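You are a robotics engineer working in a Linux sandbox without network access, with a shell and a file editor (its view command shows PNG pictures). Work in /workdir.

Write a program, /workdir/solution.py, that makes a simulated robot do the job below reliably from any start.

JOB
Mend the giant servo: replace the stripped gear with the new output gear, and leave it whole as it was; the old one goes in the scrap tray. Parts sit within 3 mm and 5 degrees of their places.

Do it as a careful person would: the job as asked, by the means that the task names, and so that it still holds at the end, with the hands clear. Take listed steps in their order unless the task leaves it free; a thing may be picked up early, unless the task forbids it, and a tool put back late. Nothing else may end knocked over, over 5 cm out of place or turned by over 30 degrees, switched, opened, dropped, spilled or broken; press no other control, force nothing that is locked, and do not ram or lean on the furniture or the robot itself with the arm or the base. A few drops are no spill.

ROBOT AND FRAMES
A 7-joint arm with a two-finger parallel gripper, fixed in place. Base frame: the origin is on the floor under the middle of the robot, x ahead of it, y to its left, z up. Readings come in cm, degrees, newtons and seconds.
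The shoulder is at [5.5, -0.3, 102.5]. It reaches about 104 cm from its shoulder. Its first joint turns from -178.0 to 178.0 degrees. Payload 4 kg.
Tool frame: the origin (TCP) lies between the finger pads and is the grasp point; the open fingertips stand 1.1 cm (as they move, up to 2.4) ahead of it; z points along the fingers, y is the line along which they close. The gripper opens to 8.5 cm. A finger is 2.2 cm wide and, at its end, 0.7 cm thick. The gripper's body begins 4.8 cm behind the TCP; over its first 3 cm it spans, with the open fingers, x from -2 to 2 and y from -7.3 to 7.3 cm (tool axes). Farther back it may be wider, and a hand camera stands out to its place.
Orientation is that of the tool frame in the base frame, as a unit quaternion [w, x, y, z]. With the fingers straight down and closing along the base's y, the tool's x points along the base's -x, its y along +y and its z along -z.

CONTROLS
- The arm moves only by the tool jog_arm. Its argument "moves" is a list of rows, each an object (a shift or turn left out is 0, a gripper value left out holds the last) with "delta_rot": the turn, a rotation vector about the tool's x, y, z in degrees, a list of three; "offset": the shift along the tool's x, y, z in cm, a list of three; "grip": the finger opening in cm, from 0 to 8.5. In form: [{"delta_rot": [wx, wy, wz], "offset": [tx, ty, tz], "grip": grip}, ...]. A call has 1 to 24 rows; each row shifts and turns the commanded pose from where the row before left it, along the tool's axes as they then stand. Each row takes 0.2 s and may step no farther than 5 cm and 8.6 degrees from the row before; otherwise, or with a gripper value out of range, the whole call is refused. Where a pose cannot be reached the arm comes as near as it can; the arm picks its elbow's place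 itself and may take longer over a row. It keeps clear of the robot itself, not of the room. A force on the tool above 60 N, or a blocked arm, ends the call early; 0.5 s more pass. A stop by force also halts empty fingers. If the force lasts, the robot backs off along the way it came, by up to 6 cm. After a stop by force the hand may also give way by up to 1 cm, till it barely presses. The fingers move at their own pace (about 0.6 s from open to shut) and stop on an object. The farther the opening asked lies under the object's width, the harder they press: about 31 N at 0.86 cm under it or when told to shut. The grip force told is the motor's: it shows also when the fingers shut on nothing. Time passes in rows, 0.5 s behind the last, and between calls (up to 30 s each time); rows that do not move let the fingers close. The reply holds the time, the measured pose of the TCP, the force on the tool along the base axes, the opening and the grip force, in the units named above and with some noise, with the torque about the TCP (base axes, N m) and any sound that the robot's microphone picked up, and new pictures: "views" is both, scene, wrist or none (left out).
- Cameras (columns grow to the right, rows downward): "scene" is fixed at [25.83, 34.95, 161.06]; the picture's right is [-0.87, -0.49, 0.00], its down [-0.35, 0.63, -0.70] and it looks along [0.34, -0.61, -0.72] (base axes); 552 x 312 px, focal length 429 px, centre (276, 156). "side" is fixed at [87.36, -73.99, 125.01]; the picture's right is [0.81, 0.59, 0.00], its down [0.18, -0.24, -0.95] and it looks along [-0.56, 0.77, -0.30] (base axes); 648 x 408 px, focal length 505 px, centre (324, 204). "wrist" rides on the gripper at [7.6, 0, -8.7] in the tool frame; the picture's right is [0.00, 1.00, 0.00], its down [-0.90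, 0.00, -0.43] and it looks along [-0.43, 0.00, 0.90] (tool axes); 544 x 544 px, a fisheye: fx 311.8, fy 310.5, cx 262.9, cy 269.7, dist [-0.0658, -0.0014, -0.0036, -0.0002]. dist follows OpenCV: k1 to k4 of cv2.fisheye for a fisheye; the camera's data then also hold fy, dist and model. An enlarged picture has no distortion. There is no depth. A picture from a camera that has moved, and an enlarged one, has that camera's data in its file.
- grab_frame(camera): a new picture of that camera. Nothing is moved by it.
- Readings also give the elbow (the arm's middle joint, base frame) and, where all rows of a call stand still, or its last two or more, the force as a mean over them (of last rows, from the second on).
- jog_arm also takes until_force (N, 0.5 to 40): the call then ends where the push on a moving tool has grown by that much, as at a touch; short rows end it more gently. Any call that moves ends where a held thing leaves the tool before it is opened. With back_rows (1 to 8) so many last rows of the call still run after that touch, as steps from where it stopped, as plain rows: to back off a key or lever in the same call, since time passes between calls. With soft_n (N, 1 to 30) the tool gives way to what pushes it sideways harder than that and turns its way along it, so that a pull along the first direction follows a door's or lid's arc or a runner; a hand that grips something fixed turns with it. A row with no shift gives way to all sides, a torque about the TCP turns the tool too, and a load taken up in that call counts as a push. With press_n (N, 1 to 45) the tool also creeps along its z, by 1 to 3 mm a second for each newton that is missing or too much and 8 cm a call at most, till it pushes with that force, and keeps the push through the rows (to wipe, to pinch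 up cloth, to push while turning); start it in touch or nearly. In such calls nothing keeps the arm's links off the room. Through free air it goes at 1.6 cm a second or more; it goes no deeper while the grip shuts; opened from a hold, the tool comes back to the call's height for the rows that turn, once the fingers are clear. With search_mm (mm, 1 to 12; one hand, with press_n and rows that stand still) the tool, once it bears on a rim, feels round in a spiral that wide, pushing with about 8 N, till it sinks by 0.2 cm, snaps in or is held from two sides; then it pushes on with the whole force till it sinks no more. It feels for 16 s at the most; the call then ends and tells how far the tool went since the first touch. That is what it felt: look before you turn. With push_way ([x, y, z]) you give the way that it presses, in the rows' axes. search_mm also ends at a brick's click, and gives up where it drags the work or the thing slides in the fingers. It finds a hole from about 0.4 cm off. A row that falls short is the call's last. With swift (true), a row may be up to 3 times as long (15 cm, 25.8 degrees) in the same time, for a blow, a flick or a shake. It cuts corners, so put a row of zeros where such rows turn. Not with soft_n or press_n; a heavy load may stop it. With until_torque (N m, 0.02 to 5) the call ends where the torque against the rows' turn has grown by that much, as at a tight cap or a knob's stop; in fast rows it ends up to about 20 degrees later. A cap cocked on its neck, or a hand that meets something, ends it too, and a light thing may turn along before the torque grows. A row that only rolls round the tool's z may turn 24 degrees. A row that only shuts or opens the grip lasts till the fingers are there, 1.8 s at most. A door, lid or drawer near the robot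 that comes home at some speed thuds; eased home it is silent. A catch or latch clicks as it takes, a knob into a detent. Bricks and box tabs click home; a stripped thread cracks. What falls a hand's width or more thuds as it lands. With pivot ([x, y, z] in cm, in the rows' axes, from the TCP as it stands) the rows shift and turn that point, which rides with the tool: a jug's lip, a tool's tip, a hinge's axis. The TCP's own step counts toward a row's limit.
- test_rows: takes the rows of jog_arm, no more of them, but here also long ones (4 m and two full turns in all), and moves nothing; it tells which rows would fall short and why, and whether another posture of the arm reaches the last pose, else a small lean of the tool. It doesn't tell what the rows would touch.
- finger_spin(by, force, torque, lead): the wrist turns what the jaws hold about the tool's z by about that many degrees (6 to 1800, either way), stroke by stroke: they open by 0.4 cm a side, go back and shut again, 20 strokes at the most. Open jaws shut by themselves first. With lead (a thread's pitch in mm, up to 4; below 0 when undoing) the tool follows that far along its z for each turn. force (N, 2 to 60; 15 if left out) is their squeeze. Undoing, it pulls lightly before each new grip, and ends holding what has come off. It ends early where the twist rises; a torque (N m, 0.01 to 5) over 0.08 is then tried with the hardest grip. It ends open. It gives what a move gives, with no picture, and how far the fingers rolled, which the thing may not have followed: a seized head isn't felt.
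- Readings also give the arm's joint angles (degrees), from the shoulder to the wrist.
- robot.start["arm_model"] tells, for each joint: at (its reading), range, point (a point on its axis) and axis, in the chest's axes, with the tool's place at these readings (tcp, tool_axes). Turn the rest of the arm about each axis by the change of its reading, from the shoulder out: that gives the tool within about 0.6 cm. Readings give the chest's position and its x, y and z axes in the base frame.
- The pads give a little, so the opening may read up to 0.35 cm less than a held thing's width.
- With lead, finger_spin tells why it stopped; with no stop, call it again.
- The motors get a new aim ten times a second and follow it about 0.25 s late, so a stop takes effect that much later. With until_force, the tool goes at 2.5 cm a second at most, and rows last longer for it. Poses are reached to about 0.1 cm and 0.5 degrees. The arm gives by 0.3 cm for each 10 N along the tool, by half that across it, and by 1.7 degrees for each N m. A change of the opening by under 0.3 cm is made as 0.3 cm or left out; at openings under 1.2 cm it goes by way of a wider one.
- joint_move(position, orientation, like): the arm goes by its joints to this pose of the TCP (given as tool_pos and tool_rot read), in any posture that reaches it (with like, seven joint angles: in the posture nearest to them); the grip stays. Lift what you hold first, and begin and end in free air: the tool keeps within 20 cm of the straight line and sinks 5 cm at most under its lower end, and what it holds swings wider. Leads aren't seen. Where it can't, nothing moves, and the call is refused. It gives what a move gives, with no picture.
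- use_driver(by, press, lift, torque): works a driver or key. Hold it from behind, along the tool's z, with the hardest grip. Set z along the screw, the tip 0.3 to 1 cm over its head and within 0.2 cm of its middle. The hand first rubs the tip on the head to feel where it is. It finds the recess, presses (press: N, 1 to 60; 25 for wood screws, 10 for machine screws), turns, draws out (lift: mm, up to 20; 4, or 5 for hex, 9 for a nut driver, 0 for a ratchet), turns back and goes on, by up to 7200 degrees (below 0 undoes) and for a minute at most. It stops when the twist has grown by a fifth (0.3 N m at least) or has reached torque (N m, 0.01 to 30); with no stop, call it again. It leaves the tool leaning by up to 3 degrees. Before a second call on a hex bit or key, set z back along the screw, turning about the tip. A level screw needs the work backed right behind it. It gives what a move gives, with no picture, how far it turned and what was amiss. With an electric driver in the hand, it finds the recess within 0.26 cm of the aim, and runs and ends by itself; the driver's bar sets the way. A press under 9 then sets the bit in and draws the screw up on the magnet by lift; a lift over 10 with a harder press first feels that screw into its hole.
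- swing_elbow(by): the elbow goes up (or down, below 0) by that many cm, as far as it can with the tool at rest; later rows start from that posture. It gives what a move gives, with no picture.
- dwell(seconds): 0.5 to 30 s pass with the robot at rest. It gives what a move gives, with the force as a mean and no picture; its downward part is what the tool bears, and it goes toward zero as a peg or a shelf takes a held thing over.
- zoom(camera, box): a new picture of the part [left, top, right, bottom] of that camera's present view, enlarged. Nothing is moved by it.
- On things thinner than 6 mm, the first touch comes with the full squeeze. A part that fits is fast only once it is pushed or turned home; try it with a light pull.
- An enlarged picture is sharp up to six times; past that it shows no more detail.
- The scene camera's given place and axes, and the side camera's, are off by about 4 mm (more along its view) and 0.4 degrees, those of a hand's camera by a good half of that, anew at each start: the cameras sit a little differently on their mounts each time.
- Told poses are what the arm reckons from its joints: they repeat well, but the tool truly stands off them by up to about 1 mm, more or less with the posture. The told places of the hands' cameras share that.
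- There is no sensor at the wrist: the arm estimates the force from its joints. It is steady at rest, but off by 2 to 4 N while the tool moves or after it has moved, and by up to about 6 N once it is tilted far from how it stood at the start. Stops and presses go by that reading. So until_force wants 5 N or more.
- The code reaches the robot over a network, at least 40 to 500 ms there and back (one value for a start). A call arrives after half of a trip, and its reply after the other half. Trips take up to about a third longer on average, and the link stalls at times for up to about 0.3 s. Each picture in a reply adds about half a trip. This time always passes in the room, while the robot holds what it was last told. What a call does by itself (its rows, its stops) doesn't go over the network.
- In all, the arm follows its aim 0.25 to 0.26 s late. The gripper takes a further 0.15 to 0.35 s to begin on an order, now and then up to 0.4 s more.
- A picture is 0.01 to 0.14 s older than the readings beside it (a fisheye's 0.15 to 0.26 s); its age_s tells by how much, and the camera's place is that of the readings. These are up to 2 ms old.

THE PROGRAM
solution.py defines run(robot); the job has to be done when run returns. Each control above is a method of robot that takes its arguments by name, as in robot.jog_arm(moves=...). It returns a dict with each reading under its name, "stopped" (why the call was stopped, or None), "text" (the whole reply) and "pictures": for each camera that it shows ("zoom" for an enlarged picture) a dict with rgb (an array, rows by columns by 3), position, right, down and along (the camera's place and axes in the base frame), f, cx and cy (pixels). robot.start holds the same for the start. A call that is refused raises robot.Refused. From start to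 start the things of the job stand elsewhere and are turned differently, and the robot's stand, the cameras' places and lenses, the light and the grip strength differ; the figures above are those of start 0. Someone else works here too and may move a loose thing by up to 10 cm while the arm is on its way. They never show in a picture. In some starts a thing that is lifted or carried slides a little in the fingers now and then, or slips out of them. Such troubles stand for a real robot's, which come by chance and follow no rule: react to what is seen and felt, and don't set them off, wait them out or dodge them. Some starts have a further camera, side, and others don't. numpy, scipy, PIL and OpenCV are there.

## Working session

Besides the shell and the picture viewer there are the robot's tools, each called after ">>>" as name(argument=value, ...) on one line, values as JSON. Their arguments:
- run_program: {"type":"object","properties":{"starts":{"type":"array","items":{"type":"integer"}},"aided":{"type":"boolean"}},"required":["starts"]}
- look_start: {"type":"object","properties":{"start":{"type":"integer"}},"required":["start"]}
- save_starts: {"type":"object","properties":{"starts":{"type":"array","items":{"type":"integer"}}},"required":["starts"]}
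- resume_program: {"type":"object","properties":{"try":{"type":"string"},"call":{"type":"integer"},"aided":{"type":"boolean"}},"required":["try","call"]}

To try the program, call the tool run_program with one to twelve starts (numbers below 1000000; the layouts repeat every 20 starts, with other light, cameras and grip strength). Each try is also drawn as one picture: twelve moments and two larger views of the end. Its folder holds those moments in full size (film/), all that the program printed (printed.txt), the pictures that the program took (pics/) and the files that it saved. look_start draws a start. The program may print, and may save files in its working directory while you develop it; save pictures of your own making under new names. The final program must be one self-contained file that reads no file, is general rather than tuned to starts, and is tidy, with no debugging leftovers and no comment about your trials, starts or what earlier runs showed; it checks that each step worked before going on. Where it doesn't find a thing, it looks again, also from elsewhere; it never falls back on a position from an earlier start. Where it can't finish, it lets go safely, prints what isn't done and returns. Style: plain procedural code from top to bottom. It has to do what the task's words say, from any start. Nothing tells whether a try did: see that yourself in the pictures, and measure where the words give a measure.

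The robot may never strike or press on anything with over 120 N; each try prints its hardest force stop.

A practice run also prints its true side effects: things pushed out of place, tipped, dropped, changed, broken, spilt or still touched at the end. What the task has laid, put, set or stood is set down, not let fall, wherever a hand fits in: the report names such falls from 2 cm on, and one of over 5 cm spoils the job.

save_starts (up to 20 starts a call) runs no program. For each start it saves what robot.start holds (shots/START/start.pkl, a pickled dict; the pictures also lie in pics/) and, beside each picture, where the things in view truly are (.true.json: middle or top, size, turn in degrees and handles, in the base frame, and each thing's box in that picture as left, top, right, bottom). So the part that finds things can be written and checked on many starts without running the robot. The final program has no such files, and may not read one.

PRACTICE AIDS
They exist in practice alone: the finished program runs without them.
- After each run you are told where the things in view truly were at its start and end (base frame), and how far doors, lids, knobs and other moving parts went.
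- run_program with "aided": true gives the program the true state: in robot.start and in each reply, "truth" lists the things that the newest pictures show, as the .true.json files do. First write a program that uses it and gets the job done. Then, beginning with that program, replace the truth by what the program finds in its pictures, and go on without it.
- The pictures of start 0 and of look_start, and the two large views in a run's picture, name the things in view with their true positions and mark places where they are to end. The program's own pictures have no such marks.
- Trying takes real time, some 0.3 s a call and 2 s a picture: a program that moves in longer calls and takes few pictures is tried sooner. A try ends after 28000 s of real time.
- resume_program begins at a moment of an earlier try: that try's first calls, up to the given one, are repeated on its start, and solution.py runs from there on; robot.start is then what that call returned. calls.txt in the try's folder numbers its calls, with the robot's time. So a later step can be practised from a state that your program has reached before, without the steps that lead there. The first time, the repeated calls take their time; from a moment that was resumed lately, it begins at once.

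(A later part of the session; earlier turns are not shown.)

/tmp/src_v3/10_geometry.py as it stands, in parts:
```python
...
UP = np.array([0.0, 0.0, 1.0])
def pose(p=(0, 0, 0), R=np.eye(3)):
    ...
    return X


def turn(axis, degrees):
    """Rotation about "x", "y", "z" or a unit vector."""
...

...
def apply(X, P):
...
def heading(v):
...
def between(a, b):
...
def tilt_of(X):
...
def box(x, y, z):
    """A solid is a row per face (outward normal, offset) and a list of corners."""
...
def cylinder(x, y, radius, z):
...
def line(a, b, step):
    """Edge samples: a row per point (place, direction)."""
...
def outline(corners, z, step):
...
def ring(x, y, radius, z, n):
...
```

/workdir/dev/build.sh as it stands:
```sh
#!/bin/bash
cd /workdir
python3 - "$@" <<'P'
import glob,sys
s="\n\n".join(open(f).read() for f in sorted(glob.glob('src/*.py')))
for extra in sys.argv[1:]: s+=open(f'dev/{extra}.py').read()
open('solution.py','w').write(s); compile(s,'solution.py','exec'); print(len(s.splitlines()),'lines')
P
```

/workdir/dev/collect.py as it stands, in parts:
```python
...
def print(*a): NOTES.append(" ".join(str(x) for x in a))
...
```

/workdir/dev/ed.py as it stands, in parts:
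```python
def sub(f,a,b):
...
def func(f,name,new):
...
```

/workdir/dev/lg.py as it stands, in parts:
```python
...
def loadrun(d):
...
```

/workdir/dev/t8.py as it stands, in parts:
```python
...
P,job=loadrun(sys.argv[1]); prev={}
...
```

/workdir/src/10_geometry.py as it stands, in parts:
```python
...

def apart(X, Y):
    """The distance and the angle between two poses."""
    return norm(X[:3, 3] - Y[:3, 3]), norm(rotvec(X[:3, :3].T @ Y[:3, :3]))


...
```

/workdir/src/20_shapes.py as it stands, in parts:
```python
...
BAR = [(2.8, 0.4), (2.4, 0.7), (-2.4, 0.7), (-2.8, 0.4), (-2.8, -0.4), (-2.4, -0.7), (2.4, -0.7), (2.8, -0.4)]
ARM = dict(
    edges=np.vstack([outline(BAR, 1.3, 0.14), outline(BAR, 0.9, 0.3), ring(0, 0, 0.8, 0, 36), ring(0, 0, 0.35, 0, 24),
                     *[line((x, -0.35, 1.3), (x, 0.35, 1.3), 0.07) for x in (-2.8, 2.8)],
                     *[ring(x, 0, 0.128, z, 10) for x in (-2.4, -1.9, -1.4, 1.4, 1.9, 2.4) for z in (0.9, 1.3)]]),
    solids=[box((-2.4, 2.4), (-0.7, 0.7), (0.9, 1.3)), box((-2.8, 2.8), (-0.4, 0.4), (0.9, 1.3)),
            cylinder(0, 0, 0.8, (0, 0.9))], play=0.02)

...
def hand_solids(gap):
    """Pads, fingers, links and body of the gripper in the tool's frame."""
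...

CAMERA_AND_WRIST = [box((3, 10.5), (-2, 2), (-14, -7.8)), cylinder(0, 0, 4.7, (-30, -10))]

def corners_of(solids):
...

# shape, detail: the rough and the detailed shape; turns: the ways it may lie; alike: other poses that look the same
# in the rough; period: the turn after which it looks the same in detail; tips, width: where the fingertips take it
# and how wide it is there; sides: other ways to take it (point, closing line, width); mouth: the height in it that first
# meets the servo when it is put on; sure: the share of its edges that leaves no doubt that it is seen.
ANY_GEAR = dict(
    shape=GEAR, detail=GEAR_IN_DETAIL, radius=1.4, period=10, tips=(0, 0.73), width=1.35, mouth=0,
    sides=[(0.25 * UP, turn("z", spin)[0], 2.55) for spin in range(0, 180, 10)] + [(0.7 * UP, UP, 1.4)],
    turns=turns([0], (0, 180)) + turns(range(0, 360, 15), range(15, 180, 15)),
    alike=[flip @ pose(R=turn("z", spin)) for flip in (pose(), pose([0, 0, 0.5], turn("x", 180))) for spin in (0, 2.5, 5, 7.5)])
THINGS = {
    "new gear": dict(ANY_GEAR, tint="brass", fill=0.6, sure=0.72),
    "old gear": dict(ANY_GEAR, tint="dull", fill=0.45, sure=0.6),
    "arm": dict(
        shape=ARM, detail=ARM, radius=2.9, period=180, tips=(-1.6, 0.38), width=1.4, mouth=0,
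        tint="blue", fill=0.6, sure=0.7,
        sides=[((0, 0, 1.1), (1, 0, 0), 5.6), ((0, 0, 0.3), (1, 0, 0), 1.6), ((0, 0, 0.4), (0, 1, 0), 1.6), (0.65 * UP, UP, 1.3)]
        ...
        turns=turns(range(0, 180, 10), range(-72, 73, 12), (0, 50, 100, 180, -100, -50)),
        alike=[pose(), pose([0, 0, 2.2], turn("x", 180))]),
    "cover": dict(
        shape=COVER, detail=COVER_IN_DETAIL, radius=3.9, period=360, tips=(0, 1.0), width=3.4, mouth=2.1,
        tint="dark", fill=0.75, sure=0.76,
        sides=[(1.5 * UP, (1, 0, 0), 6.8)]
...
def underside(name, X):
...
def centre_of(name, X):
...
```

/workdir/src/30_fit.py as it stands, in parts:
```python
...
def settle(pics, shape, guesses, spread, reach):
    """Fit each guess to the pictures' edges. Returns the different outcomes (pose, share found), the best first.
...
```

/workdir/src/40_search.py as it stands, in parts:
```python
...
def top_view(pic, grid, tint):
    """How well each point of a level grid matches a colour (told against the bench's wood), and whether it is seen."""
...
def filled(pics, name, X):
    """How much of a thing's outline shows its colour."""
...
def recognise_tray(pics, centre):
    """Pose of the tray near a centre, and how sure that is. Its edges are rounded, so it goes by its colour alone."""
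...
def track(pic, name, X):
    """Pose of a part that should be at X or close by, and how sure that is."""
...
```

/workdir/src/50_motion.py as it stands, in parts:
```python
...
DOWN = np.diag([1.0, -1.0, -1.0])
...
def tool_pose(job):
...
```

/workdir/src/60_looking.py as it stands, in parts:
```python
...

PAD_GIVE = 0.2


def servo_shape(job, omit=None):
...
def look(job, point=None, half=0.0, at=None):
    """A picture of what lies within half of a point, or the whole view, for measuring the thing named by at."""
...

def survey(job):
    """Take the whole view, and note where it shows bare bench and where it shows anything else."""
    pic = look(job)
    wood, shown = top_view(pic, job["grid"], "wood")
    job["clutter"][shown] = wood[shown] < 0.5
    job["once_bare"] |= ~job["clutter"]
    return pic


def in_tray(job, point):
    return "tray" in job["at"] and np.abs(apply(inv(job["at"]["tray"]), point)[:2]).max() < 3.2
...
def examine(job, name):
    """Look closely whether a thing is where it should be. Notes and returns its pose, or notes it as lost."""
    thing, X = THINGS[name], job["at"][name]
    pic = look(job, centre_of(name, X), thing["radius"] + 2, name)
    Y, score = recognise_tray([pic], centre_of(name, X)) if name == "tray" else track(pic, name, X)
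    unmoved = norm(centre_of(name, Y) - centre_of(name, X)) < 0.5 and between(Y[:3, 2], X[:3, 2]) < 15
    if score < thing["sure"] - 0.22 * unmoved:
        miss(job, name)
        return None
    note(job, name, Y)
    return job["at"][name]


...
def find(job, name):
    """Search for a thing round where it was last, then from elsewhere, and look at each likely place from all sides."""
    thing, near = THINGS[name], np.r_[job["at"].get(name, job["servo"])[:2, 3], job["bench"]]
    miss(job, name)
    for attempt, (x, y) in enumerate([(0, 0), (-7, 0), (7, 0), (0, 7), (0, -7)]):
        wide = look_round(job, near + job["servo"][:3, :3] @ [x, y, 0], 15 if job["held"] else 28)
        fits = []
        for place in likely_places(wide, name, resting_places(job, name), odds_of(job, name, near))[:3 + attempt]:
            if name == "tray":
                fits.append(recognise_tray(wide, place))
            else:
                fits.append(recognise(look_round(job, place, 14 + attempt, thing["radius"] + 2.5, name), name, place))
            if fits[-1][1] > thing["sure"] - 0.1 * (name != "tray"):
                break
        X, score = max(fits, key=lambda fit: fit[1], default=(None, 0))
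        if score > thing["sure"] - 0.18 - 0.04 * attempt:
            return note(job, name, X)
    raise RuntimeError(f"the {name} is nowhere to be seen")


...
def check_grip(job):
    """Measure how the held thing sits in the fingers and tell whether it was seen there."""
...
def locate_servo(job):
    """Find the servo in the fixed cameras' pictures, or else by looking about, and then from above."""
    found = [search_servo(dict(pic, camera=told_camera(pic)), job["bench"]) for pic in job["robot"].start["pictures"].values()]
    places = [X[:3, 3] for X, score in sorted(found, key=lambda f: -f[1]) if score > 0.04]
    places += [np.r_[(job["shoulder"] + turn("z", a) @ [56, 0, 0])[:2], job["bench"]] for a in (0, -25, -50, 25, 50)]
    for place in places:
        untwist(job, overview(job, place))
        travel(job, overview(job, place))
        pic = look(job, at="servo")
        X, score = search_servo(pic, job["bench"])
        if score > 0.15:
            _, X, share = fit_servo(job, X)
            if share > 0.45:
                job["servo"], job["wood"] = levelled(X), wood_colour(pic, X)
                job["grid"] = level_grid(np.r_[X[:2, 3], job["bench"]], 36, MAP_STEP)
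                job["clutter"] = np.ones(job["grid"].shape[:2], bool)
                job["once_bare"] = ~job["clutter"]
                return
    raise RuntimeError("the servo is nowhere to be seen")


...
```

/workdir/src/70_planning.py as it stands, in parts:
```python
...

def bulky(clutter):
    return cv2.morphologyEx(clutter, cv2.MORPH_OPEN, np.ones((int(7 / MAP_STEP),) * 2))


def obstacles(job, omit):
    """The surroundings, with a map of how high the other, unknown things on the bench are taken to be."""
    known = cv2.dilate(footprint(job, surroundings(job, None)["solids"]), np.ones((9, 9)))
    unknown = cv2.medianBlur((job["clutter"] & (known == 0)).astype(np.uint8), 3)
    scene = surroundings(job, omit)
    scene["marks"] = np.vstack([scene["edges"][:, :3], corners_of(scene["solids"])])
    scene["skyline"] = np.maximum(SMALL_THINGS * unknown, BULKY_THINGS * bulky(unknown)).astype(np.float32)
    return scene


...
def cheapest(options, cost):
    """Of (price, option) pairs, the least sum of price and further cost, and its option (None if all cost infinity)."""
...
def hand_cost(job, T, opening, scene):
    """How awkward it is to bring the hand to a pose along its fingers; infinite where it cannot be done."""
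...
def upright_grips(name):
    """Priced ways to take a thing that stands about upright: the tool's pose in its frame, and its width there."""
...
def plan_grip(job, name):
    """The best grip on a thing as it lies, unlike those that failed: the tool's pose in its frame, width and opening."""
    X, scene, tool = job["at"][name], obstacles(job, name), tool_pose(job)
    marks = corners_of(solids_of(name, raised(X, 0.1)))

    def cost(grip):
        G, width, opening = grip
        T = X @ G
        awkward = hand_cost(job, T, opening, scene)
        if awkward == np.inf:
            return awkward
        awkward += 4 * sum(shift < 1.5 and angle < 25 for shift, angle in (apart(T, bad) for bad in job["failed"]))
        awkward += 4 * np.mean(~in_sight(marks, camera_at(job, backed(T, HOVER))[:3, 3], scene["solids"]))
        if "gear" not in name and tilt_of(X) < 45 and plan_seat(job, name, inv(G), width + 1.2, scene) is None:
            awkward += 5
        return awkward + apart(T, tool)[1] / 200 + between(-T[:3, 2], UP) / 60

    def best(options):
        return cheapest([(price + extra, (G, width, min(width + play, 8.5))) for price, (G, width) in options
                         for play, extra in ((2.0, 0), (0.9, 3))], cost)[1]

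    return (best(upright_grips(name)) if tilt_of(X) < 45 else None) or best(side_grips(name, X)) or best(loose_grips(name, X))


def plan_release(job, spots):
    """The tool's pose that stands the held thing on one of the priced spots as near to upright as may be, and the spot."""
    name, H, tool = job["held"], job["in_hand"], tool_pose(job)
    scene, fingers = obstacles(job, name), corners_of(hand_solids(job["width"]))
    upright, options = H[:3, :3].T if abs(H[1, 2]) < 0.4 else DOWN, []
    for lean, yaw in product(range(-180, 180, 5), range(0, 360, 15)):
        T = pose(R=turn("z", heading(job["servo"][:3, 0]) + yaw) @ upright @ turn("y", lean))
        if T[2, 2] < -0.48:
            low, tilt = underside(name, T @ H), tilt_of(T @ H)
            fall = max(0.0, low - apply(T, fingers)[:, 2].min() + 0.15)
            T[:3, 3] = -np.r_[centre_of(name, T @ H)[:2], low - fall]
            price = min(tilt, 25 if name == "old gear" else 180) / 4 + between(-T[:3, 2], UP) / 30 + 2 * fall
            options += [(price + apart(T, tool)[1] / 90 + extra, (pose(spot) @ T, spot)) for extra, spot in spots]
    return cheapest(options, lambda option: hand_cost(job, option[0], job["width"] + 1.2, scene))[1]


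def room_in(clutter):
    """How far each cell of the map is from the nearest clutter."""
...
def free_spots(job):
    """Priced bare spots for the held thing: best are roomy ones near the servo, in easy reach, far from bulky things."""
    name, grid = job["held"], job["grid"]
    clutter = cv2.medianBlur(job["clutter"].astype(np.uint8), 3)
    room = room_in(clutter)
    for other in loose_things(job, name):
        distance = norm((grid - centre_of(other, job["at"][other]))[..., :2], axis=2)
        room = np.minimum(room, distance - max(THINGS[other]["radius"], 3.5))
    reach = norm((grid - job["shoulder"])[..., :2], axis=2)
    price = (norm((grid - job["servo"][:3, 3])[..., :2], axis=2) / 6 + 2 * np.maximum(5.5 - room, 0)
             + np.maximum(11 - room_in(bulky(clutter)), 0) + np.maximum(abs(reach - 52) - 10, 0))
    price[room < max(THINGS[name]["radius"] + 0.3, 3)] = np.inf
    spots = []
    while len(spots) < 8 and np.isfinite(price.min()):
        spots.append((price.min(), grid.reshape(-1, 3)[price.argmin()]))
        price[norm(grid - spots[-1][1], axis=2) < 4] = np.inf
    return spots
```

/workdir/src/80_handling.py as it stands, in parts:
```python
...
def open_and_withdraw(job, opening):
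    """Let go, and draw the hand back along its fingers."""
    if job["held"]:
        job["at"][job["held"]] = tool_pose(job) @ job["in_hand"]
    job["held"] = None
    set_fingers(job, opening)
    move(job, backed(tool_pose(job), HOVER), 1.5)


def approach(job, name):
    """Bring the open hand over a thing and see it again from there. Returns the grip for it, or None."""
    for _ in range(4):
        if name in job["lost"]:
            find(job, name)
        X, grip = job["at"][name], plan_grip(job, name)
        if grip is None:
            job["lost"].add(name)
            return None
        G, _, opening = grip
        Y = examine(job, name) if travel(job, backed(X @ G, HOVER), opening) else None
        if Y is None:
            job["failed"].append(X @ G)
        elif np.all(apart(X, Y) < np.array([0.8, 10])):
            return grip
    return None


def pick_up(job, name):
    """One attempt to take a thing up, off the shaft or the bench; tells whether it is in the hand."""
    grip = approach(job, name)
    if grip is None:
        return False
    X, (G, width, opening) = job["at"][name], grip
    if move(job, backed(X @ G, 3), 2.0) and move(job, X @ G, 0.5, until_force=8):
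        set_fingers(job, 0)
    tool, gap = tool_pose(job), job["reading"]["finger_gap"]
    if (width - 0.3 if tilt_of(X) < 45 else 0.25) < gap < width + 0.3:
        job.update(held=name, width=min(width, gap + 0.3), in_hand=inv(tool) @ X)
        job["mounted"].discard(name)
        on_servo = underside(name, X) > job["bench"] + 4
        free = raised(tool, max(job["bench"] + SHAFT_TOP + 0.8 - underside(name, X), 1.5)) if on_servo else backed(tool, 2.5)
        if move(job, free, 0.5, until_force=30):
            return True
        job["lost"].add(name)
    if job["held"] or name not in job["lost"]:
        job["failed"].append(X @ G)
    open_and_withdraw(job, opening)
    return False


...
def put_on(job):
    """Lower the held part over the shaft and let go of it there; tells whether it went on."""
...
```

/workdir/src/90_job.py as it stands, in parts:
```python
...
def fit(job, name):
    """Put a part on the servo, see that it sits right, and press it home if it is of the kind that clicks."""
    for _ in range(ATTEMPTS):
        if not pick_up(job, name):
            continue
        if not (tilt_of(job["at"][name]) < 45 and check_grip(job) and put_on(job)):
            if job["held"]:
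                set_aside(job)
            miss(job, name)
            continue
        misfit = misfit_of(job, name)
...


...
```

```bash
cd /workdir && cp -r src /tmp/src_v4 && cat > dev/e1.py <<'E'
from ed import *
sub('20_shapes.py','''    edges=np.vstack([outline(BAR, 1.3, 0.14), outline(BAR, 0.9, 0.3), ring(0, 0, 0.8, 0, 36), ring(0, 0, 0.35, 0, 24),''',
'''    edges=np.vstack([outline(BAR, 1.3, 0.14), outline(BAR, 0.85, 0.3), ring(0, 0, 0.77, 0.05, 36), ring(0, 0, 0.38, 0.05, 24),''')
sub('20_shapes.py','for z in (0.9, 1.3)]]),','for z in (0.85, 1.3)]]),')
sub('20_shapes.py','''    solids=[box((-2.4, 2.4), (-0.7, 0.7), (0.9, 1.3)), box((-2.8, 2.8), (-0.4, 0.4), (0.9, 1.3)),
            cylinder(0, 0, 0.8, (0, 0.9))], play=0.02)''','''    solids=[box((-2.4, 2.4), (-0.7, 0.7), (0.85, 1.3)), box((-2.8, 2.8), (-0.4, 0.4), (0.85, 1.3)),
            cylinder(0, 0, 0.78, (0, 0.85))], play=0.02)''')
sub('20_shapes.py','pose([0, 0, 2.2], turn("x", 180))','pose([0, 0, 2.15], turn("x", 180))')
sub('20_shapes.py','CAMERA_AND_WRIST = [box((3, 10.5), (-2, 2), (-14, -7.8)), cylinder(0, 0, 4.7, (-30, -10))]',
 'CAMERA_AND_WRIST = [box((3, 10.5), (-2, 2), (-14, -7.8))] + [cylinder(0, 0, 4.7, (z - 7, z)) for z in (-10, -23)]')
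sub('20_shapes.py','''# shape, detail: the rough and the detailed shape; turns: the ways it may lie; alike: other poses that look the same
# in the rough; period: the turn after which it looks the same in detail; tips, width: where the fingertips take it
# and how wide it is there; sides: other ways to take it (point, closing line, width); mouth: the height in it that first
# meets the servo when it is put on; sure: the share of its edges that leaves no doubt that it is seen.
''','''# shape, detail: the rough and the detailed shape
# turns: the ways it may lie; alike: poses that look the same in the rough; period: the turn that does so in detail
# topples: the tilt from which it no longer falls back upright; on_side: its tilt when it lies on its side
# tips, width: where the fingertips take it and how wide it is there; sides: other grips (point, closing line, width)
# mouth: the height in it that first meets the servo when it is put on
# tint, fill: its colour and the least share of its outline that shows it
# sure: the share of its edges that leaves no doubt that it is seen
''')
sub('20_shapes.py','period=10, tips=(0, 0.73), width=1.35, mouth=0,','period=10, topples=55, on_side=119, tips=(0, 0.73), width=1.35, mouth=0,')
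sub('20_shapes.py','''period=180, tips=(-1.6, 0.38), width=1.4, mouth=0,
        tint="blue", fill=0.6, sure=0.7,''','''period=180, topples=38, on_side=103, tips=(-1.6, 0.38), width=1.4, mouth=0,
        tint="blue", fill=0.6, sure=0.68,''')
sub('20_shapes.py','''period=360, tips=(0, 1.0), width=3.4, mouth=2.1,
        tint="dark"''','''period=360, topples=38, on_side=90, tips=(0, 1.0),
        width=3.4, mouth=2.1, tint="dark"''')
func('60_looking.py','survey','''
def survey(job):
    """Take the whole view, and note where it shows bare bench and where it shows anything else."""
    pic = look(job)
    wood, shown = top_view(pic, job["grid"], "wood")
    job["clutter"][shown] = wood[shown] < 0.5
    job["once_bare"] |= ~job["clutter"]
    job["overhangs"] &= [top_view(pic, job["grid"] + height * UP, "wood")[0] < 0.5 for height in OVERHANG_HEIGHTS]
    return pic
''')
sub('60_looking.py','PAD_GIVE = 0.2\n','PAD_GIVE = 0.2\nOVERHANG_HEIGHTS = (2.5, 4.0, 5.5)\n')
sub('60_looking.py','''                job["once_bare"] = ~job["clutter"]
''','''                job["once_bare"], job["overhangs"] = ~job["clutter"], np.array([job["clutter"] for _ in OVERHANG_HEIGHTS])
''')
sub('60_looking.py','''    Y, score = recognise_tray([pic], centre_of(name, X)) if name == "tray" else track(pic, name, X)
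''','''    if name == "tray":
        Y, score = recognise_tray([pic], centre_of(name, X))
    elif lies_over(X):
        Y, score = X, filled([pic], name, X)
    else:
        Y, score = track(pic, name, X)
''')
sub('10_geometry.py','''def apart(X, Y):''','''def lies_over(X):
    return tilt_of(X) > 45


def apart(X, Y):''')
sub('70_planning.py','''def bulky(clutter):''','''def clutter_map(job):
    return cv2.medianBlur((job["clutter"] | job["overhangs"].any(0)).astype(np.uint8), 3)


def bulky(clutter):''')
sub('70_planning.py','''    unknown = cv2.medianBlur((job["clutter"] & (known == 0)).astype(np.uint8), 3)
''','''    unknown = clutter_map(job) * (known == 0)
''')
sub('70_planning.py','''    clutter = cv2.medianBlur(job["clutter"].astype(np.uint8), 3)
''','''    clutter = clutter_map(job)
''')
sub('70_planning.py','''if "gear" not in name and tilt_of(X) < 45 and plan_seat''','''if "gear" not in name and not lies_over(X) and plan_seat''')
sub('70_planning.py','''(best(upright_grips(name)) if tilt_of(X) < 45 else None)''','''(None if lies_over(X) else best(upright_grips(name)))''')
func('70_planning.py','plan_release','''
def plan_release(job, spots):
    """The tool's pose that rests the held thing on one of the priced spots, upright or else on its side; and the spot."""
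    name, H, tool = job["held"], job["in_hand"], tool_pose(job)
    thing, scene, fingers = THINGS[name], obstacles(job, name), corners_of(hand_solids(job["width"]))
    upright, options = H[:3, :3].T if abs(H[1, 2]) < 0.4 else DOWN, []
    for lean, yaw in product(range(-180, 180, 5), range(0, 360, 15)):
        T = pose(R=turn("z", heading(job["servo"][:3, 0]) + yaw) @ upright @ turn("y", lean))
        if T[2, 2] < -0.48:
            low, tilt = underside(name, T @ H), tilt_of(T @ H)
            fall = max(0.0, low - apply(T, fingers)[:, 2].min() + 0.15)
            T[:3, 3] = -np.r_[centre_of(name, T @ H)[:2], low - fall]
            askew = tilt if tilt < thing["topples"] else 100 + abs(tilt - thing["on_side"])
            price = min(askew, 25 if name == "old gear" else np.inf) / 4 + between(-T[:3, 2], UP) / 30 + 2 * fall
            options += [(price + apart(T, tool)[1] / 90 + extra, (pose(spot) @ T, spot)) for extra, spot in spots]
    return cheapest(options, lambda option: 2 * hand_cost(job, option[0], job["width"] + 1.2, scene))[1]
''')
sub('80_handling.py','''        job["at"][job["held"]] = tool_pose(job) @ job["in_hand"]
    job["held"] = None
''','''        job["at"][job["held"]] = tool_pose(job) @ job["in_hand"]
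        if tilt_of(job["at"][job["held"]]) > THINGS[job["held"]]["topples"]:
            job["lost"].add(job["held"])
    job["held"] = None
''')
sub('80_handling.py','''(width - 0.3 if tilt_of(X) < 45 else 0.25)''','''(0.25 if lies_over(X) else width - 0.3)''')
sub('80_handling.py','''        job["failed"].append(X @ G)
    open_and_withdraw(job, opening)
''','''        job["failed"].append(X @ G)
    if lies_over(X):
        job["lost"].add(name)
    open_and_withdraw(job, opening)
''')
sub('90_job.py','''        if not (tilt_of(job["at"][name]) < 45 and check_grip(job) and put_on(job)):''','''        if lies_over(job["at"][name]) or not (check_grip(job) and put_on(job)):''')
E
cd dev && python3 e1.py && cd .. && dev/build.sh && cat dev/lg.py dev/rec.sh dev/t8.py dev/sum2.py; ls runs | tail -20
```

```text
1494 lines
import sys; sys.path.insert(0,'/workdir/dev')
from core import *
def loadrun(d):
    L=pickle.load(open(d+'/log.pkl','rb'))
    for p in L['pics']: p['rgb']=np.ascontiguousarray(cv2.imdecode(p['jpg'],1)[:,:,::-1])
    for p in L['pics']: p.setdefault('bench',L['job']['bench'])
    return L['pics'],L['job']
def shape_for(p,job):
    if p['at'] in THINGS: return THINGS[p['at']]['detail']
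    return BASE
if __name__=='__main__':
    d=sys.argv[1]; P,job=loadrun(d); items=[]
    for k in sys.argv[4:]:
        if k=='map':
            items.append(('map',np.dstack([job['clutter'][::-1]*255]*3).astype(np.uint8))); continue
        raw=k.endswith('r'); p=P[int(k.rstrip('r'))]; im=p['rgb']
        if p['fits'] and not raw: im=overlay(p,shape_for(p,job),inv(p['camera'])@p['fits'][-1][0])
        items.append((f"{k} {p['at']} "+(f"{p['fits'][-1][1]:.2f}" if p['fits'] else ''),im))
    sheet(items,'/workdir/dev/s.png',int(sys.argv[2]),int(sys.argv[3]))
def hitmap(p,shape,X,scale=2,crop=None):
    seen,pts,normal,off,st,sc=match_edges(p,shape,inv(p['camera'])@X,0.03)
    uv=pts-off[:,None]*normal
    hits=ramp(st,0.05,0.35)*(np.abs(off)<max(1.0,0.015*sc))
    im=cv2.resize((255*(p['rgb']/255.)**0.6).astype(np.uint8),None,fx=scale,fy=scale,interpolation=cv2.INTER_CUBIC)
    for q,h in zip(uv,hits): cv2.circle(im,(int((q[0]+.5)*scale),int((q[1]+.5)*scale)),2,(int(255*(1-h)),int(255*h),0),-1)
    c=uv.mean(0)*scale; r=int(np.abs(uv*scale-c).max()+25); x0,y0=max(0,int(c[0]-r)),max(0,int(c[1]-r))
    return im[y0:y0+2*r,x0:x0+2*r]
export OMP_NUM_THREADS=1 OPENBLAS_NUM_THREADS=1
cd /workdir; (python3 dev/t2.py 0 "$1" > /tmp/a.txt & python3 dev/t2.py 1 "$1" > /tmp/b.txt; wait); sort /tmp/a.txt /tmp/b.txt
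from lg import *
P,job=loadrun(sys.argv[1]); prev={}
for k,p in enumerate(P):
    for n,a in p['truth'].items():
        if n in ('output gear','stripped gear','gear cover','output arm'): continue
        if n in prev and norm(np.array(a['centre'])-prev[n][1])>0.15: print(n,'between p',prev[n][0],k,'calls',P[prev[n][0]]['call'],p['call'],prev[n][1],a['centre'],a['size'],'S',np.round(apply(inv(job['servo']),a['centre']),1))
        if n not in prev or a is not prev[n][2]: prev[n]=(k,a['centre'],a)
import sys,re,glob,json
for d in sorted(sum([glob.glob('/workdir/runs/'+a+'*') for a in sys.argv[1:]],[])):
    L=open(d+'/notes.txt').read().splitlines(); print('==',d.split('/')[-1],L[-1]); prev=''; false=[]
    for l in L:
        l=l.strip(); flag=any(k in l for k in ('NONE','LOST','FAILED','None','False','Traceback','Error','stopped in','UNTWIST','recognise','blocked','rose to'))
        if l.startswith('->') or 'left the tool' in l or ('FAILED' in l and 'LOST' in prev) or 'out of reach' in l and 'out of reach' in prev: flag=False
        prev=l
        m=re.search(r'TRUE d(\[.*?\])',l); err=max(map(abs,json.loads(m[1]))) if m else 0
        if l.startswith('recognise'):
            if err>2: false.append(l.split()[-18 if False else l.split().index('score')-1]+':'+l.split()[l.split().index('score')+1]); continue
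            l=re.sub(r' from \[.*?\]','',l); l=re.sub(r' dyaw\S+','',l)
        elif err>(0.7 if 'tray' in l else 0.35): flag=True
        if re.search(r'plan_(grip|release).* lean (\d\d)',l) or re.search(r'plan_grip.*tilt (\d\d)',l): flag=True; l=l.split(' post')[0]
        if l.startswith('#') and 'TOUCH' not in l and 'heard' not in l and 'left the' not in l and len(l)>90 and 'out of reach' not in l: flag=True
        if flag:
            if false: print('   false',*false); false=[]
            print('  ',l[:170])
    if false: print('   false',*false)
012_start29
012_start30
012_start31
013_start1
013_start13
013_start19
013_start3
013_start5
013_start7
013_start8
013_start9
014_start43
015_start43
015_start44
015_start45
015_start46
016_start43
016_start44
016_start45
016_start47
```

```bash
cd /workdir && cat dev/core.py | head -30; cat > dev/t9.py <<'E'
from lg import *
import glob
OLD=dict(edges=np.vstack([outline(BAR, 1.3, 0.14), outline(BAR, 0.9, 0.3), ring(0, 0, 0.8, 0, 36), ring(0, 0, 0.35, 0, 24),
                     *[line((x, -0.35, 1.3), (x, 0.35, 1.3), 0.07) for x in (-2.8, 2.8)],
                     *[ring(x, 0, 0.128, z, 10) for x in (-2.4, -1.9, -1.4, 1.4, 1.9, 2.4) for z in (0.9, 1.3)]]),
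    solids=[box((-2.4, 2.4), (-0.7, 0.7), (0.9, 1.3)), box((-2.8, 2.8), (-0.4, 0.4), (0.9, 1.3)), cylinder(0, 0, 0.8, (0, 0.9))], play=0.02)
rows=[]
for d in sorted(glob.glob('/workdir/runs/012*'))+sorted(glob.glob('/workdir/runs/013*')):
    P,job=loadrun(d)
    for k,p in enumerate(P):
        if p['at']=='arm' and p['fits'] and 'guess' in p and tilt_of(p['fits'][-1][0])<20 and p['fits'][-1][1]>0.5:
            X=p['fits'][-1][0]; o=[settle([p],s,[X],[0.3,0.3,0.3,3,3,3],0.1)[0] for s in (OLD,ARM)]
            rows.append([isinstance(p['guess'],tuple),o[0][1],o[1][1],*apart(o[0][0]@pose([0,0,1.3]),o[1][0]@pose([0,0,1.3])), *apart(o[0][0],o[1][0])[:1]])
rows=np.array(rows,float)
for h in (0,1):
    r=rows[rows[:,0]==h]; print(h,len(r),r.mean(0).round(3),r.min(0).round(2),r.max(0).round(2))
E
python3 dev/t9.py
```

```text
import glob, sys
HEAD='''from itertools import product
import cv2
import numpy as np
from numpy.linalg import inv, norm
from scipy.optimize import least_squares
from scipy.spatial.transform import Rotation
'''
exec(HEAD)
for _f in sorted(glob.glob('/workdir/src/[1-9]*.py')): exec(compile(open(_f).read(),_f,'exec'))
from logs import load, pic as getpic, sheet
def overlay(pic, shape, M, col=(255,0,255), im=None):
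    im = pic['rgb'].copy() if im is None else im
    seen, uv, n, sc = edges_in_view(pic, shape, M)
    for p in uv: cv2.circle(im, (int(round(p[0]*8)), int(round(p[1]*8))), 9, col, -1, cv2.LINE_AA, 3)
    return im
def truth(r, name):
    for a in r['truth']:
        if a['name']==name and 'centre' in a: return a
import pickle, json, time
def shot_truth(s,cam='scene'):
    return dict(truth=json.load(open(glob.glob(f'/workdir/shots/{s}/**/*{cam}*.true.json',recursive=True)[0]))['things'])
RUNS=sorted(glob.glob('/workdir/runs/007_*')+glob.glob('/workdir/runs/008_*'))
CAL=pickle.load(open('/workdir/dev/cal.pkl','rb')) if glob.glob('/workdir/dev/cal.pkl') else {}
CAL={('/workdir/'+k if not k.startswith('/') else k):v for k,v in CAL.items()}
NOMCAM=pose([7.6,0,-8.7],np.array([[0,1,0],[-.902,0,-.431],[-.431,0,.902]]).T)
def prep(d,L,k,gap=8.5):
    p=dict(getpic(L[k])); C=CAL[d][0]; told=told_camera(p); p['camera']=told@C; p['tool']=told@inv(NOMCAM)
    p['blockers']=placed(hand_solids(gap),inv(NOMCAM@C)); return p
def draw_solids(p,solids,im=None,col=(0,255,0)):Traceback (most recent call last):
  File "/workdir/dev/t9.py", line 9, in <module>
    P,job=loadrun(d)
          ~~~~~~~^^^
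  File "/workdir/dev/lg.py", line 4, in loadrun
    L=pickle.load(open(d+'/log.pkl','rb'))
                  ~~~~^^^^^^^^^^^^^^^^^^^
FileNotFoundError: [Errno 2] No such file or directory: '/workdir/runs/013_start1/log.pkl'
```

```bash
cd /workdir && sed -i "s#+sorted(glob.glob('/workdir/runs/013\*'))#+sorted(glob.glob('/workdir/runs/016*'))#" dev/t9.py && python3 dev/t9.py
```

```text
0 18 [0.    0.822 0.82  0.017 0.723 0.026] [0.   0.65 0.65 0.   0.05 0.  ] [0.   0.94 0.93 0.06 2.19 0.08]
1 85 [1.    0.825 0.838 0.026 0.618 0.034] [1.   0.63 0.63 0.   0.08 0.  ] [1.   0.95 0.96 0.7  1.65 0.74]
```

```bash
cd /workdir && dev/build.sh wrap drop
```

```text
1597 lines
```

>>> run_program(starts=[43,44,47,48], aided=true)

```text
start 43: the program ran to its end; ended at 1792 s after 415 calls; force stops 0; side effects: giant cover on the floor; picture: runs/017_start43/film.png
truly, at the start (base frame, cm): output gear middle [49.6, -1.2, 86.7], turned -110.0 degrees; gear cover middle [54.0, -12.5, 92.5], turned -90.0 degrees; output arm middle [54.0, -14.1, 94.7], turned -90.0 degrees; scrap tray top [56.5, -26.0, 86.4], turned -90.0 degrees; vice screw bar middle [32.5, -43.0, 90.6], turned to 0.0 degrees (shut 0.0, open -200.0); vice jaw middle [39.9, -43.0, 93.0], slid to 0.0 (shut 0.0, open 8.0)
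truly, at the end (base frame, cm): output gear middle [54.0, -14.1, 93.0], turned 177.0 degrees; gear cover middle [-28.5, -73.2, 1.7], turned 23.0 degrees; output arm middle [63.5, 4.4, 86.6], turned -151.0 degrees; stripped gear middle [56.5, -26.3, 87.1], turned 152.0 degrees; scrap tray top [56.5, -26.5, 86.4], turned -88.0 degrees; bench scale tare button middle [68.9, -17.0, 87.9], slid to -0.0 (shut 0.0, open 0.2); flux brush middle [68.8, -26.5, 86.4], turned 90.0 degrees; bench scale middle [77.5, -11.5, 86.9], turned -90.0 degrees; green splitter board middle [75.0, -26.0, 86.7], turned -90.0 degrees; scrap tray middle [56.5, -26.5, 87.0], turned -88.0 degrees; soldering iron middle [77.7, -36.0, 90.3], turned -90.0 degrees; flux jar lid middle [84.5, -25.2, 88.4], turned -90.0 degrees; flux jar middle [84.5, -25.2, 87.2], turned -90.0 degrees; test servo lead middle [71.4, 1.8, 86.1]; iron stand middle [77.5, -36.0, 88.6], turned -90.0 degrees; spare part peg middle [56.5, 0.0, 87.2], turned -90.0 degrees
truly, parts that move: vice screw bar turns from 0 (shut) to -200 (open) degrees: 0 at the start, 0 to 0 on the way, 0 at the end; vice jaw slides from 0 (shut) to 80 (open) mm: 0 at the start, 0 to 0 on the way, 0 at the end; bench scale tare button slides from 0 (shut) to 2 (open) mm: -0 at the start, -0 to -0 on the way, -0 at the end; servo horn turns from -62 (shut) to 62 (open) degrees: 20 at the start, 20 to 20 on the way, 20 at the end; aileron trim knob turns from -90 (shut) to 90 (open) degrees: -0 at the start, -0 to -0 on the way, -0 at the end; tester knob turns from -120 (shut) to 120 (open) degrees: -0 at the start, -0 to -0 on the way, -0 at the end; tester switch turns from -12 (shut) to 12 (open) degrees: -12 at the start, -12 to -12 on the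 way, -12 at the end; aileron stick turns from 0 (shut) to 25 (open) degrees: 0 at the start, 0 to 0 on the way, 0 at the end
Stopped, because the cover is nowhere to be seen. Not done: put the cover back, put the arm back, see that the stripped gear is still in the tray.

start 44: the program ran to its end; ended at 1624 s after 571 calls; force stops 0; side effects: none; picture: runs/017_start44/film.png
truly, at the start (base frame, cm): output gear middle [55.1, 7.4, 87.0], turned 123.0 degrees; gear cover middle [64.0, 2.5, 92.5], turned -90.0 degrees; output arm middle [64.0, 0.9, 94.7], turned -90.0 degrees; scrap tray top [66.5, -11.0, 86.4], turned -90.0 degrees; vice jaw middle [50.0, -28.0, 93.0], slid to 0.0 (shut 0.0, open 8.0); vice screw bar middle [42.5, -28.0, 90.6], turned to 0.0 degrees (shut 0.0, open -200.0); scrap tray middle [66.5, -11.0, 87.0], turned -90.0 degrees; spare part peg middle [66.5, 15.0, 87.2], turned -90.0 degrees
truly, at the end (base frame, cm): output gear middle [64.0, 0.9, 93.0], turned -148.0 degrees; gear cover middle [64.0, 2.5, 92.5], turned -90.0 degrees; output arm middle [60.5, 27.9, 86.6], turned -75.0 degrees; stripped gear middle [66.5, -11.0, 87.1], turned -123.0 degrees; scrap tray top [66.5, -11.0, 86.4], turned -90.0 degrees; spare part peg middle [66.5, 15.0, 87.2], turned -90.0 degrees; servo horn middle [81.9, 23.8, 90.1], turned to 20.0 degrees (shut -62.0, open 62.0); black test servo middle [81.5, 25.0, 87.9], turned -90.0 degrees; aileron trim knob middle [83.2, 39.5, 91.0], turned to -0.0 degrees (shut -90.0, open 90.0); test servo lead middle [81.4, 16.8, 86.1]; aileron stick middle [89.2, 40.4, 92.5], turned to 0.0 degrees (shut 0.0, open 25.0); transmitter switch middle [82.9, 50.5, 90.5], turned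 to -12.0 degrees (shut -12.0, open 12.0); test servo plug middle [88.3, 17.5, 86.1], turned -37.0 degrees; tester knob middle [92.3, 24.8, 89.4], turned to -0.0 degrees (shut -120.0, open 120.0); radio transmitter middle [88.6, 45.0, 88.5], turned -90.0 degrees; flap lever middle [87.9, 49.6, 92.2], turned to -25.0 degrees (shut -25.0, open 25.0)
truly, parts that move: vice jaw slides from 0 (shut) to 80 (open) mm: 0 at the start, 0 to 0 on the way, 0 at the end; vice screw bar turns from 0 (shut) to -200 (open) degrees: 0 at the start, 0 to 0 on the way, 0 at the end; bench scale tare button slides from 0 (shut) to 2 (open) mm: -0 at the start, -0 to -0 on the way, -0 at the end; servo horn turns from -62 (shut) to 62 (open) degrees: 20 at the start, 20 to 20 on the way, 20 at the end; aileron trim knob turns from -90 (shut) to 90 (open) degrees: -0 at the start, -0 to -0 on the way, -0 at the end; tester knob turns from -120 (shut) to 120 (open) degrees: -0 at the start, -0 to -0 on the way, -0 at the end; tester switch turns from -12 (shut) to 12 (open) degrees: -12 at the start, -12 to -12 on the way, -12 at the end; aileron stick turns from 0 (shut) to 25 (open) degrees: 0 at the start, 0 to 0 on the way, 0 at the end
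Stopped, because the arm did not go home. Not done: put the arm back, see that the stripped gear is still in the tray.

start 47: the program ran to its end; ended at 969 s after 361 calls; force stops 0; side effects: none; picture: runs/017_start47/film.png
truly, at the start (base frame, cm): output gear middle [47.9, -48.4, 86.9], turned 147.0 degrees; gear cover middle [52.0, -43.5, 92.5], turned 135.0 degrees; output arm middle [50.8, -42.4, 94.7], turned 135.0 degrees; scrap tray top [40.7, -35.7, 86.4], turned 135.0 degrees; vice jaw middle [40.3, -12.0, 93.0], slid to 0.0 (shut 0.0, open 8.0); scrap tray middle [40.7, -35.7, 87.0], turned 135.0 degrees; soldering iron middle [18.6, -43.6, 90.3], turned 135.0 degrees; flux brush middle [31.6, -44.1, 86.4], turned -45.0 degrees; bench scale tare button middle [38.3, -50.8, 87.9], slid to -0.0 (shut 0.0, open 0.2); vice screw bar middle [45.6, -6.7, 90.6], turned to 0.0 degrees (shut 0.0, open -200.0); solder reel middle [14.6, -35.1, 87.2], turned 155.0 degrees; green splitter board middle [27.6, -48.8, 86.7], turned 135.0 degrees; iron stand middle [18.7, -43.5, 88.6], turned 135.0 degrees; soldering iron cord middle [8.5, -38.5, 86.7]; brass wool middle [8.7, -41.9, 87.8], slid to -0.0 (shut 0.0, open 1.2); flux jar lid middle [21.4, -56.1, 88.4], turned 135.0 degrees
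truly, at the end (base frame, cm): output gear middle [50.9, -42.4, 93.0], turned -28.0 degrees; gear cover middle [52.0, -43.5, 92.5], turned 135.0 degrees; output arm middle [50.8, -42.4, 94.7], turned 135.0 degrees; stripped gear middle [40.5, -35.2, 87.1], turned 152.0 degrees; scrap tray top [40.6, -35.4, 86.4], turned 134.0 degrees; scrap tray middle [40.6, -35.4, 87.0], turned 134.0 degrees; flux brush middle [32.1, -44.1, 86.4], turned -45.0 degrees; bench scale tare button middle [38.2, -50.9, 87.9], slid to -0.0 (shut 0.0, open 0.2); soldering iron middle [18.5, -43.7, 90.3], turned 135.0 degrees; vice jaw middle [40.3, -12.0, 93.0], slid to 0.0 (shut 0.0, open 8.0); green splitter board middle [27.6, -48.8, 86.7], turned 135.0 degrees; iron stand middle [18.7, -43.5, 88.6], turned 135.0 degrees; bench scale middle [36.1, -60.9, 86.9], turned 135.0 degrees; solder reel middle [14.6, -35.1, 87.2], turned 155.0 degrees; spare part peg middle [59.0, -54.1, 87.2], turned 135.0 degrees; vice screw bar middle [45.6, -6.7, 90.6], turned to 0.0 degrees (shut 0.0, open -200.0)
truly, parts that move: vice jaw slides from 0 (shut) to 80 (open) mm: 0 at the start, 0 to 0 on the way, 0 at the end; bench scale tare button slides from 0 (shut) to 2 (open) mm: -0 at the start, -0 to -0 on the way, -0 at the end; vice screw bar turns from 0 (shut) to -200 (open) degrees: 0 at the start, 0 to 0 on the way, 0 at the end; brass wool slides from 0 (shut) to 12 (open) mm: -0 at the start, -0 to -0 on the way, -0 at the end; servo horn turns from -62 (shut) to 62 (open) degrees: 20 at the start, 20 to 20 on the way, 20 at the end; tester knob turns from -120 (shut) to 120 (open) degrees: -0 at the start, -0 to -0 on the way, -0 at the end
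The servo is mended and closed, and the stripped gear is in the scrap tray.

start 48: the program ran to its end; ended at 2096 s after 670 calls; force stops 0; side effects: none; picture: runs/017_start48/film.png
truly, at the start (base frame, cm): output gear middle [69.4, 11.0, 86.7], turned 48.0 degrees; gear cover middle [59.0, -2.5, 92.5], turned -90.0 degrees; output arm middle [59.0, -4.1, 94.7], turned -90.0 degrees; scrap tray top [61.5, -16.0, 86.4], turned -90.0 degrees; vice screw bar middle [37.5, -33.0, 90.6], turned to 0.0 degrees (shut 0.0, open -200.0); vice jaw middle [45.0, -33.0, 93.0], slid to 0.0 (shut 0.0, open 8.0); scrap tray middle [61.5, -16.0, 87.0], turned -90.0 degrees
truly, at the end (base frame, cm): output gear middle [59.0, -4.1, 93.0], turned -73.0 degrees; gear cover middle [59.0, -2.5, 92.5], turned -90.0 degrees; output arm middle [56.4, 16.8, 86.6], turned 105.0 degrees; stripped gear middle [61.4, -15.9, 87.3], turned -166.0 degrees; scrap tray top [61.7, -16.5, 86.4], turned -90.0 degrees; spare part peg middle [61.5, 10.0, 87.2], turned -90.0 degrees; servo horn middle [76.9, 18.8, 90.1], turned to 20.0 degrees (shut -62.0, open 62.0); black test servo middle [76.5, 20.0, 87.9], turned -90.0 degrees; test servo lead middle [76.4, 11.8, 86.1]; aileron trim knob middle [78.2, 34.5, 91.0], turned to -0.0 degrees (shut -90.0, open 90.0); test servo plug middle [83.3, 12.5, 86.1], turned -37.0 degrees; bench scale tare button middle [73.9, -7.0, 87.9], slid to -0.0 (shut 0.0, open 0.2); tester knob middle [87.3, 19.8, 89.4], turned to -0.0 degrees (shut -120.0, open 120.0); aileron stick middle [84.2, 35.4, 92.5], turned to 0.0 degrees (shut 0.0, open 25.0); bench scale middle [82.5, -1.5, 86.9], turned -90.0 degrees; servo tester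 middle [88.0, 20.0, 87.7], turned -90.0 degrees
truly, parts that move: vice screw bar turns from 0 (shut) to -200 (open) degrees: 0 at the start, 0 to 0 on the way, 0 at the end; vice jaw slides from 0 (shut) to 80 (open) mm: 0 at the start, 0 to 0 on the way, 0 at the end; bench scale tare button slides from 0 (shut) to 2 (open) mm: -0 at the start, -0 to -0 on the way, -0 at the end; servo horn turns from -62 (shut) to 62 (open) degrees: 20 at the start, 20 to 20 on the way, 20 at the end; tester knob turns from -120 (shut) to 120 (open) degrees: -0 at the start, -0 to -0 on the way, -0 at the end; aileron trim knob turns from -90 (shut) to 90 (open) degrees: -0 at the start, -0 to -0 on the way, -0 at the end; aileron stick turns from 0 (shut) to 25 (open) degrees: 0 at the start, 0 to 0 on the way, 0 at the end; tester switch turns from -12 (shut) to 12 (open) degrees: -12 at the start, -12 to -12 on the way, -12 at the end
Stopped, because the arm did not go home. Not done: put the arm back, see that the stripped gear is still in the tray.
```

```bash
cd /workdir && python3 dev/sum2.py 017_start44 017_start48 | cut -c1-150
```

```text
== 017_start44 cpu 498 t 1623.8 pics 174 calls 571 j2min 15.8 j3max 48.0 j6max 113.0
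   recognise new gear p14 score 0.87 fill 0.98 S[-4.9, -8.9, 1.0] t15 TRUE d[-0.09, 0.02, -0.03] tilt16
   plan_grip new gear w1.35 o3.4 tilt 15 lean 15
   LOST {'cover'} at S[-0.1, -0.0, 15.0] t266.8
   recognise cover p39 score 0.87 fill 0.96 S[0.8, -0.7, 7.4] t22 TRUE d[-0.16, 0.03, -0.05] tilt23
   plan_grip cover w3.4 o5.4 tilt 22 lean 22
   examine arm p50 share 0.02/-0.48 fill 0.00 NONE [62.88, 22.79, 85.94] h0.3 t0.2 TRUE d[4.98, -7.61, -0.01] dyaw15 tilt0
   recognise arm p56 score 0.82 fill 0.86 S[-27.9, -6.1, 0.6] t1 TRUE d[-0.17, 0.02, -0.06] tilt0
   LOST {'arm'} at S[-3.0, -2.4, 13.8] t477.5
   recognise arm p64 score 0.72 fill 0.88 S[-13.8, -6.3, 0.6] t179 TRUE d[-0.12, 0.1, 0.01] tilt180
   plan_grip arm w1.6 o3.6 tilt 179 lean 30
   plan_release S[-23.7, -1.7, 0.0] z 88.60 tilt 105 lean 46
   plan_release S[-23.7, -1.7, 0.0] z 88.61 tilt 105 lean 46
   recognise arm p72 score 0.74 fill 0.75 S[-23.5, -1.7, 0.9] t104 TRUE d[-0.08, 0.01, 0.09] tilt103
   plan_grip arm w5.6 o7.6 tilt 104 lean 24
   plan_release S[-19.0, -0.2, 0.0] z 88.06 tilt 20 lean 60
   plan_release S[-19.0, -0.2, 0.0] z 88.23 tilt 25 lean 54
   recognise arm p80 score 0.86 fill 0.86 S[-19.4, -0.3, 0.6] t1 TRUE d[-0.04, 0.02, -0.02] tilt0
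   plan_grip arm w1.4 o3.4 tilt 1 lean 11
   plan_release S[-25.2, -2.7, 0.0] z 88.92 tilt 0 lean 12
   plan_release S[-25.2, -2.7, 0.0] z 88.90 tilt 0 lean 12
   recognise arm p89 score 0.87 fill 0.87 S[-25.2, -2.6, 0.6] t0 TRUE d[-0.07, 0.07, -0.02] tilt0
   recognise arm p98 score 0.86 fill 0.87 S[-18.7, -2.9, 0.6] t1 TRUE d[-0.12, 0.05, -0.06] tilt0
   recognise arm p107 score 0.87 fill 0.87 S[-25.2, -3.0, 0.6] t1 TRUE d[-0.12, 0.02, -0.03] tilt0
   recognise arm p116 score 0.87 fill 0.87 S[-18.8, -2.9, 0.6] t0 TRUE d[-0.13, 0.1, -0.04] tilt0
   recognise arm p125 score 0.87 fill 0.86 S[-25.4, -3.2, 0.6] t1 TRUE d[-0.06, -0.06, -0.03] tilt0
   recognise arm p134 score 0.85 fill 0.87 S[-19.1, -2.7, 0.6] t0 TRUE d[-0.07, 0.09, -0.02] tilt0
   recognise arm p143 score 0.87 fill 0.87 S[-25.7, -3.4, 0.6] t1 TRUE d[-0.05, 0.01, -0.02] tilt0
   recognise arm p152 score 0.87 fill 0.87 S[-19.0, -2.7, 0.6] t0 TRUE d[-0.11, 0.04, -0.02] tilt0
   recognise arm p161 score 0.87 fill 0.86 S[-25.8, -3.6, 0.6] t1 TRUE d[-0.03, 0.01, -0.03] tilt0
   recognise arm p170 score 0.85 fill 0.87 S[-18.8, -3.2, 0.6] t0 TRUE d[-0.1, 0.1, -0.03] tilt0
== 017_start48 cpu 656 t 2096.2 pics 205 calls 670 j2min 15.2 j3max 62.5 j6max 112.1
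   recognise new gear p14 score 0.87 fill 0.97 S[-13.4, 10.5, 0.6] t0 TRUE d[0.01, 0.11, -0.06] tilt0
   LOST {'arm'} at S[-0.6, -1.6, 14.3] t138.5
   recognise arm p21 score 0.89 fill 0.91 S[9.7, -2.4, 0.6] t1 TRUE d[0.05, 0.09, 0.01] tilt0
   LOST {'cover'} at S[-5.6, -0.2, 13.3] t218.2
   recognise cover p28 score 0.83 fill 0.94 S[-16.8, -5.3, 1.7] t87 TRUE d[-0.05, 0.11, -0.01] tilt90
   LOST {'old gear'} at S[3.6, 0.4, 14.6] t298.2
   recognise old gear p36 score 0.53 fill 0.76 S[8.9, 2.0, 1.0] t117 TRUE d[0.05, 0.06, 0.08] tilt118
   plan_grip old gear w2.55 o3.4 tilt 117 lean 6
   plan_release S[13.7, 2.4, 0.4] z 90.00 tilt 130 lean 19
   plan_release S[13.7, 2.4, 0.4] z 90.06 tilt 130 lean 18
   recognise old gear p46 score 0.58 fill 0.53 S[13.5, 2.3, 1.4] t117 TRUE d[0.01, 0.01, 0.09] tilt118
   LOST {'new gear'} at S[-1.6, 2.2, 14.7] t489.8
   recognise new gear p54 score 0.71 fill 0.93 S[-1.2, 10.0, 0.9] t121 TRUE d[-0.01, 0.08, 0.0] tilt122
   plan_grip new gear w2.55 o4.5 tilt 121 lean 6
   plan_release S[-20.5, 3.5, 0.0] z 88.30 tilt 55 lean 60
   plan_release S[-20.5, 3.5, 0.0] z 88.31 tilt 55 lean 60
   recognise new gear p62 score 0.87 fill 0.97 S[-21.9, 3.3, 0.7] t0 TRUE d[0.06, 0.02, -0.03] tilt0
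   plan_grip cover w6.8 o8.5 tilt 87 lean 18
   plan_release S[-25.8, -2.3, 0.0] z 88.81 tilt 35 lean 34
   LOST {'cover'} at S[-18.7, -5.2, 8.8] t705.8
   UNTWIST joint_move [19.4, 29.8, 1.2, 49.3, -0.5, 101.2, -99.5]
   recognise cover p77 score 0.91 fill 0.92 S[-16.9, -14.4, 1.5] t0 TRUE d[0.01, 0.15, -0.01] tilt0
   LOST {'arm'} at S[-1.9, -2.7, 14.5] t869.9
   recognise arm p95 score 0.80 fill 0.89 S[-0.8, -6.4, 1.2] t178 TRUE d[0.01, 0.02, 0.02] tilt180
   plan_grip arm w1.6 o3.6 tilt 178 lean 60
   plan_release S[-19.6, -2.6, 0.0] z 89.02 tilt 105 lean 13
   plan_release S[-19.6, -2.6, 0.0] z 89.00 tilt 105 lean 14
   recognise arm p103 score 0.83 fill 0.70 S[-19.6, -2.5, 0.8] t102 TRUE d[0.03, 0.15, -0.03] tilt103
   plan_grip arm w5.6 o7.6 tilt 102 lean 42
   plan_release S[-20.3, 4.0, 0.0] z 88.40 tilt 25 lean 35
   plan_release S[-20.3, 4.0, 0.0] z 88.42 tilt 15 lean 35
   recognise arm p111 score 0.91 fill 0.86 S[-19.5, 4.3, 0.6] t1 TRUE d[0.03, 0.07, -0.01] tilt0
   recognise arm p120 score 0.90 fill 0.87 S[-23.0, -2.4, 0.6] t1 TRUE d[0.08, 0.09, -0.01] tilt0
   recognise arm p129 score 0.90 fill 0.86 S[-19.9, 5.7, 0.6] t1 TRUE d[-0.0, 0.04, -0.02] tilt0
   recognise arm p138 score 0.90 fill 0.87 S[-19.1, -2.5, 0.6] t1 TRUE d[0.04, 0.09, -0.01] tilt0
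   recognise arm p147 score 0.89 fill 0.87 S[-20.3, 6.2, 0.6] t1 TRUE d[0.0, 0.1, -0.02] tilt0
   recognise arm p156 score 0.89 fill 0.87 S[-19.0, -2.4, 0.6] t1 TRUE d[0.04, 0.08, -0.01] tilt0
   recognise arm p165 score 0.89 fill 0.86 S[-20.3, 6.1, 0.6] t1 TRUE d[0.02, 0.12, -0.02] tilt0
   recognise arm p174 score 0.89 fill 0.87 S[-19.3, -2.5, 0.6] t1 TRUE d[0.04, 0.05, -0.0] tilt0
   recognise arm p183 score 0.91 fill 0.86 S[-19.9, 6.3, 0.6] t1 TRUE d[-0.04, 0.08, -0.0] tilt0
   recognise arm p192 score 0.91 fill 0.87 S[-19.1, -2.4, 0.6] t1 TRUE d[0.02, 0.15, 0.01] tilt0
   recognise arm p201 score 0.89 fill 0.87 S[-20.2, 6.3, 0.6] t1 TRUE d[0.06, 0.07, -0.01] tilt0
```

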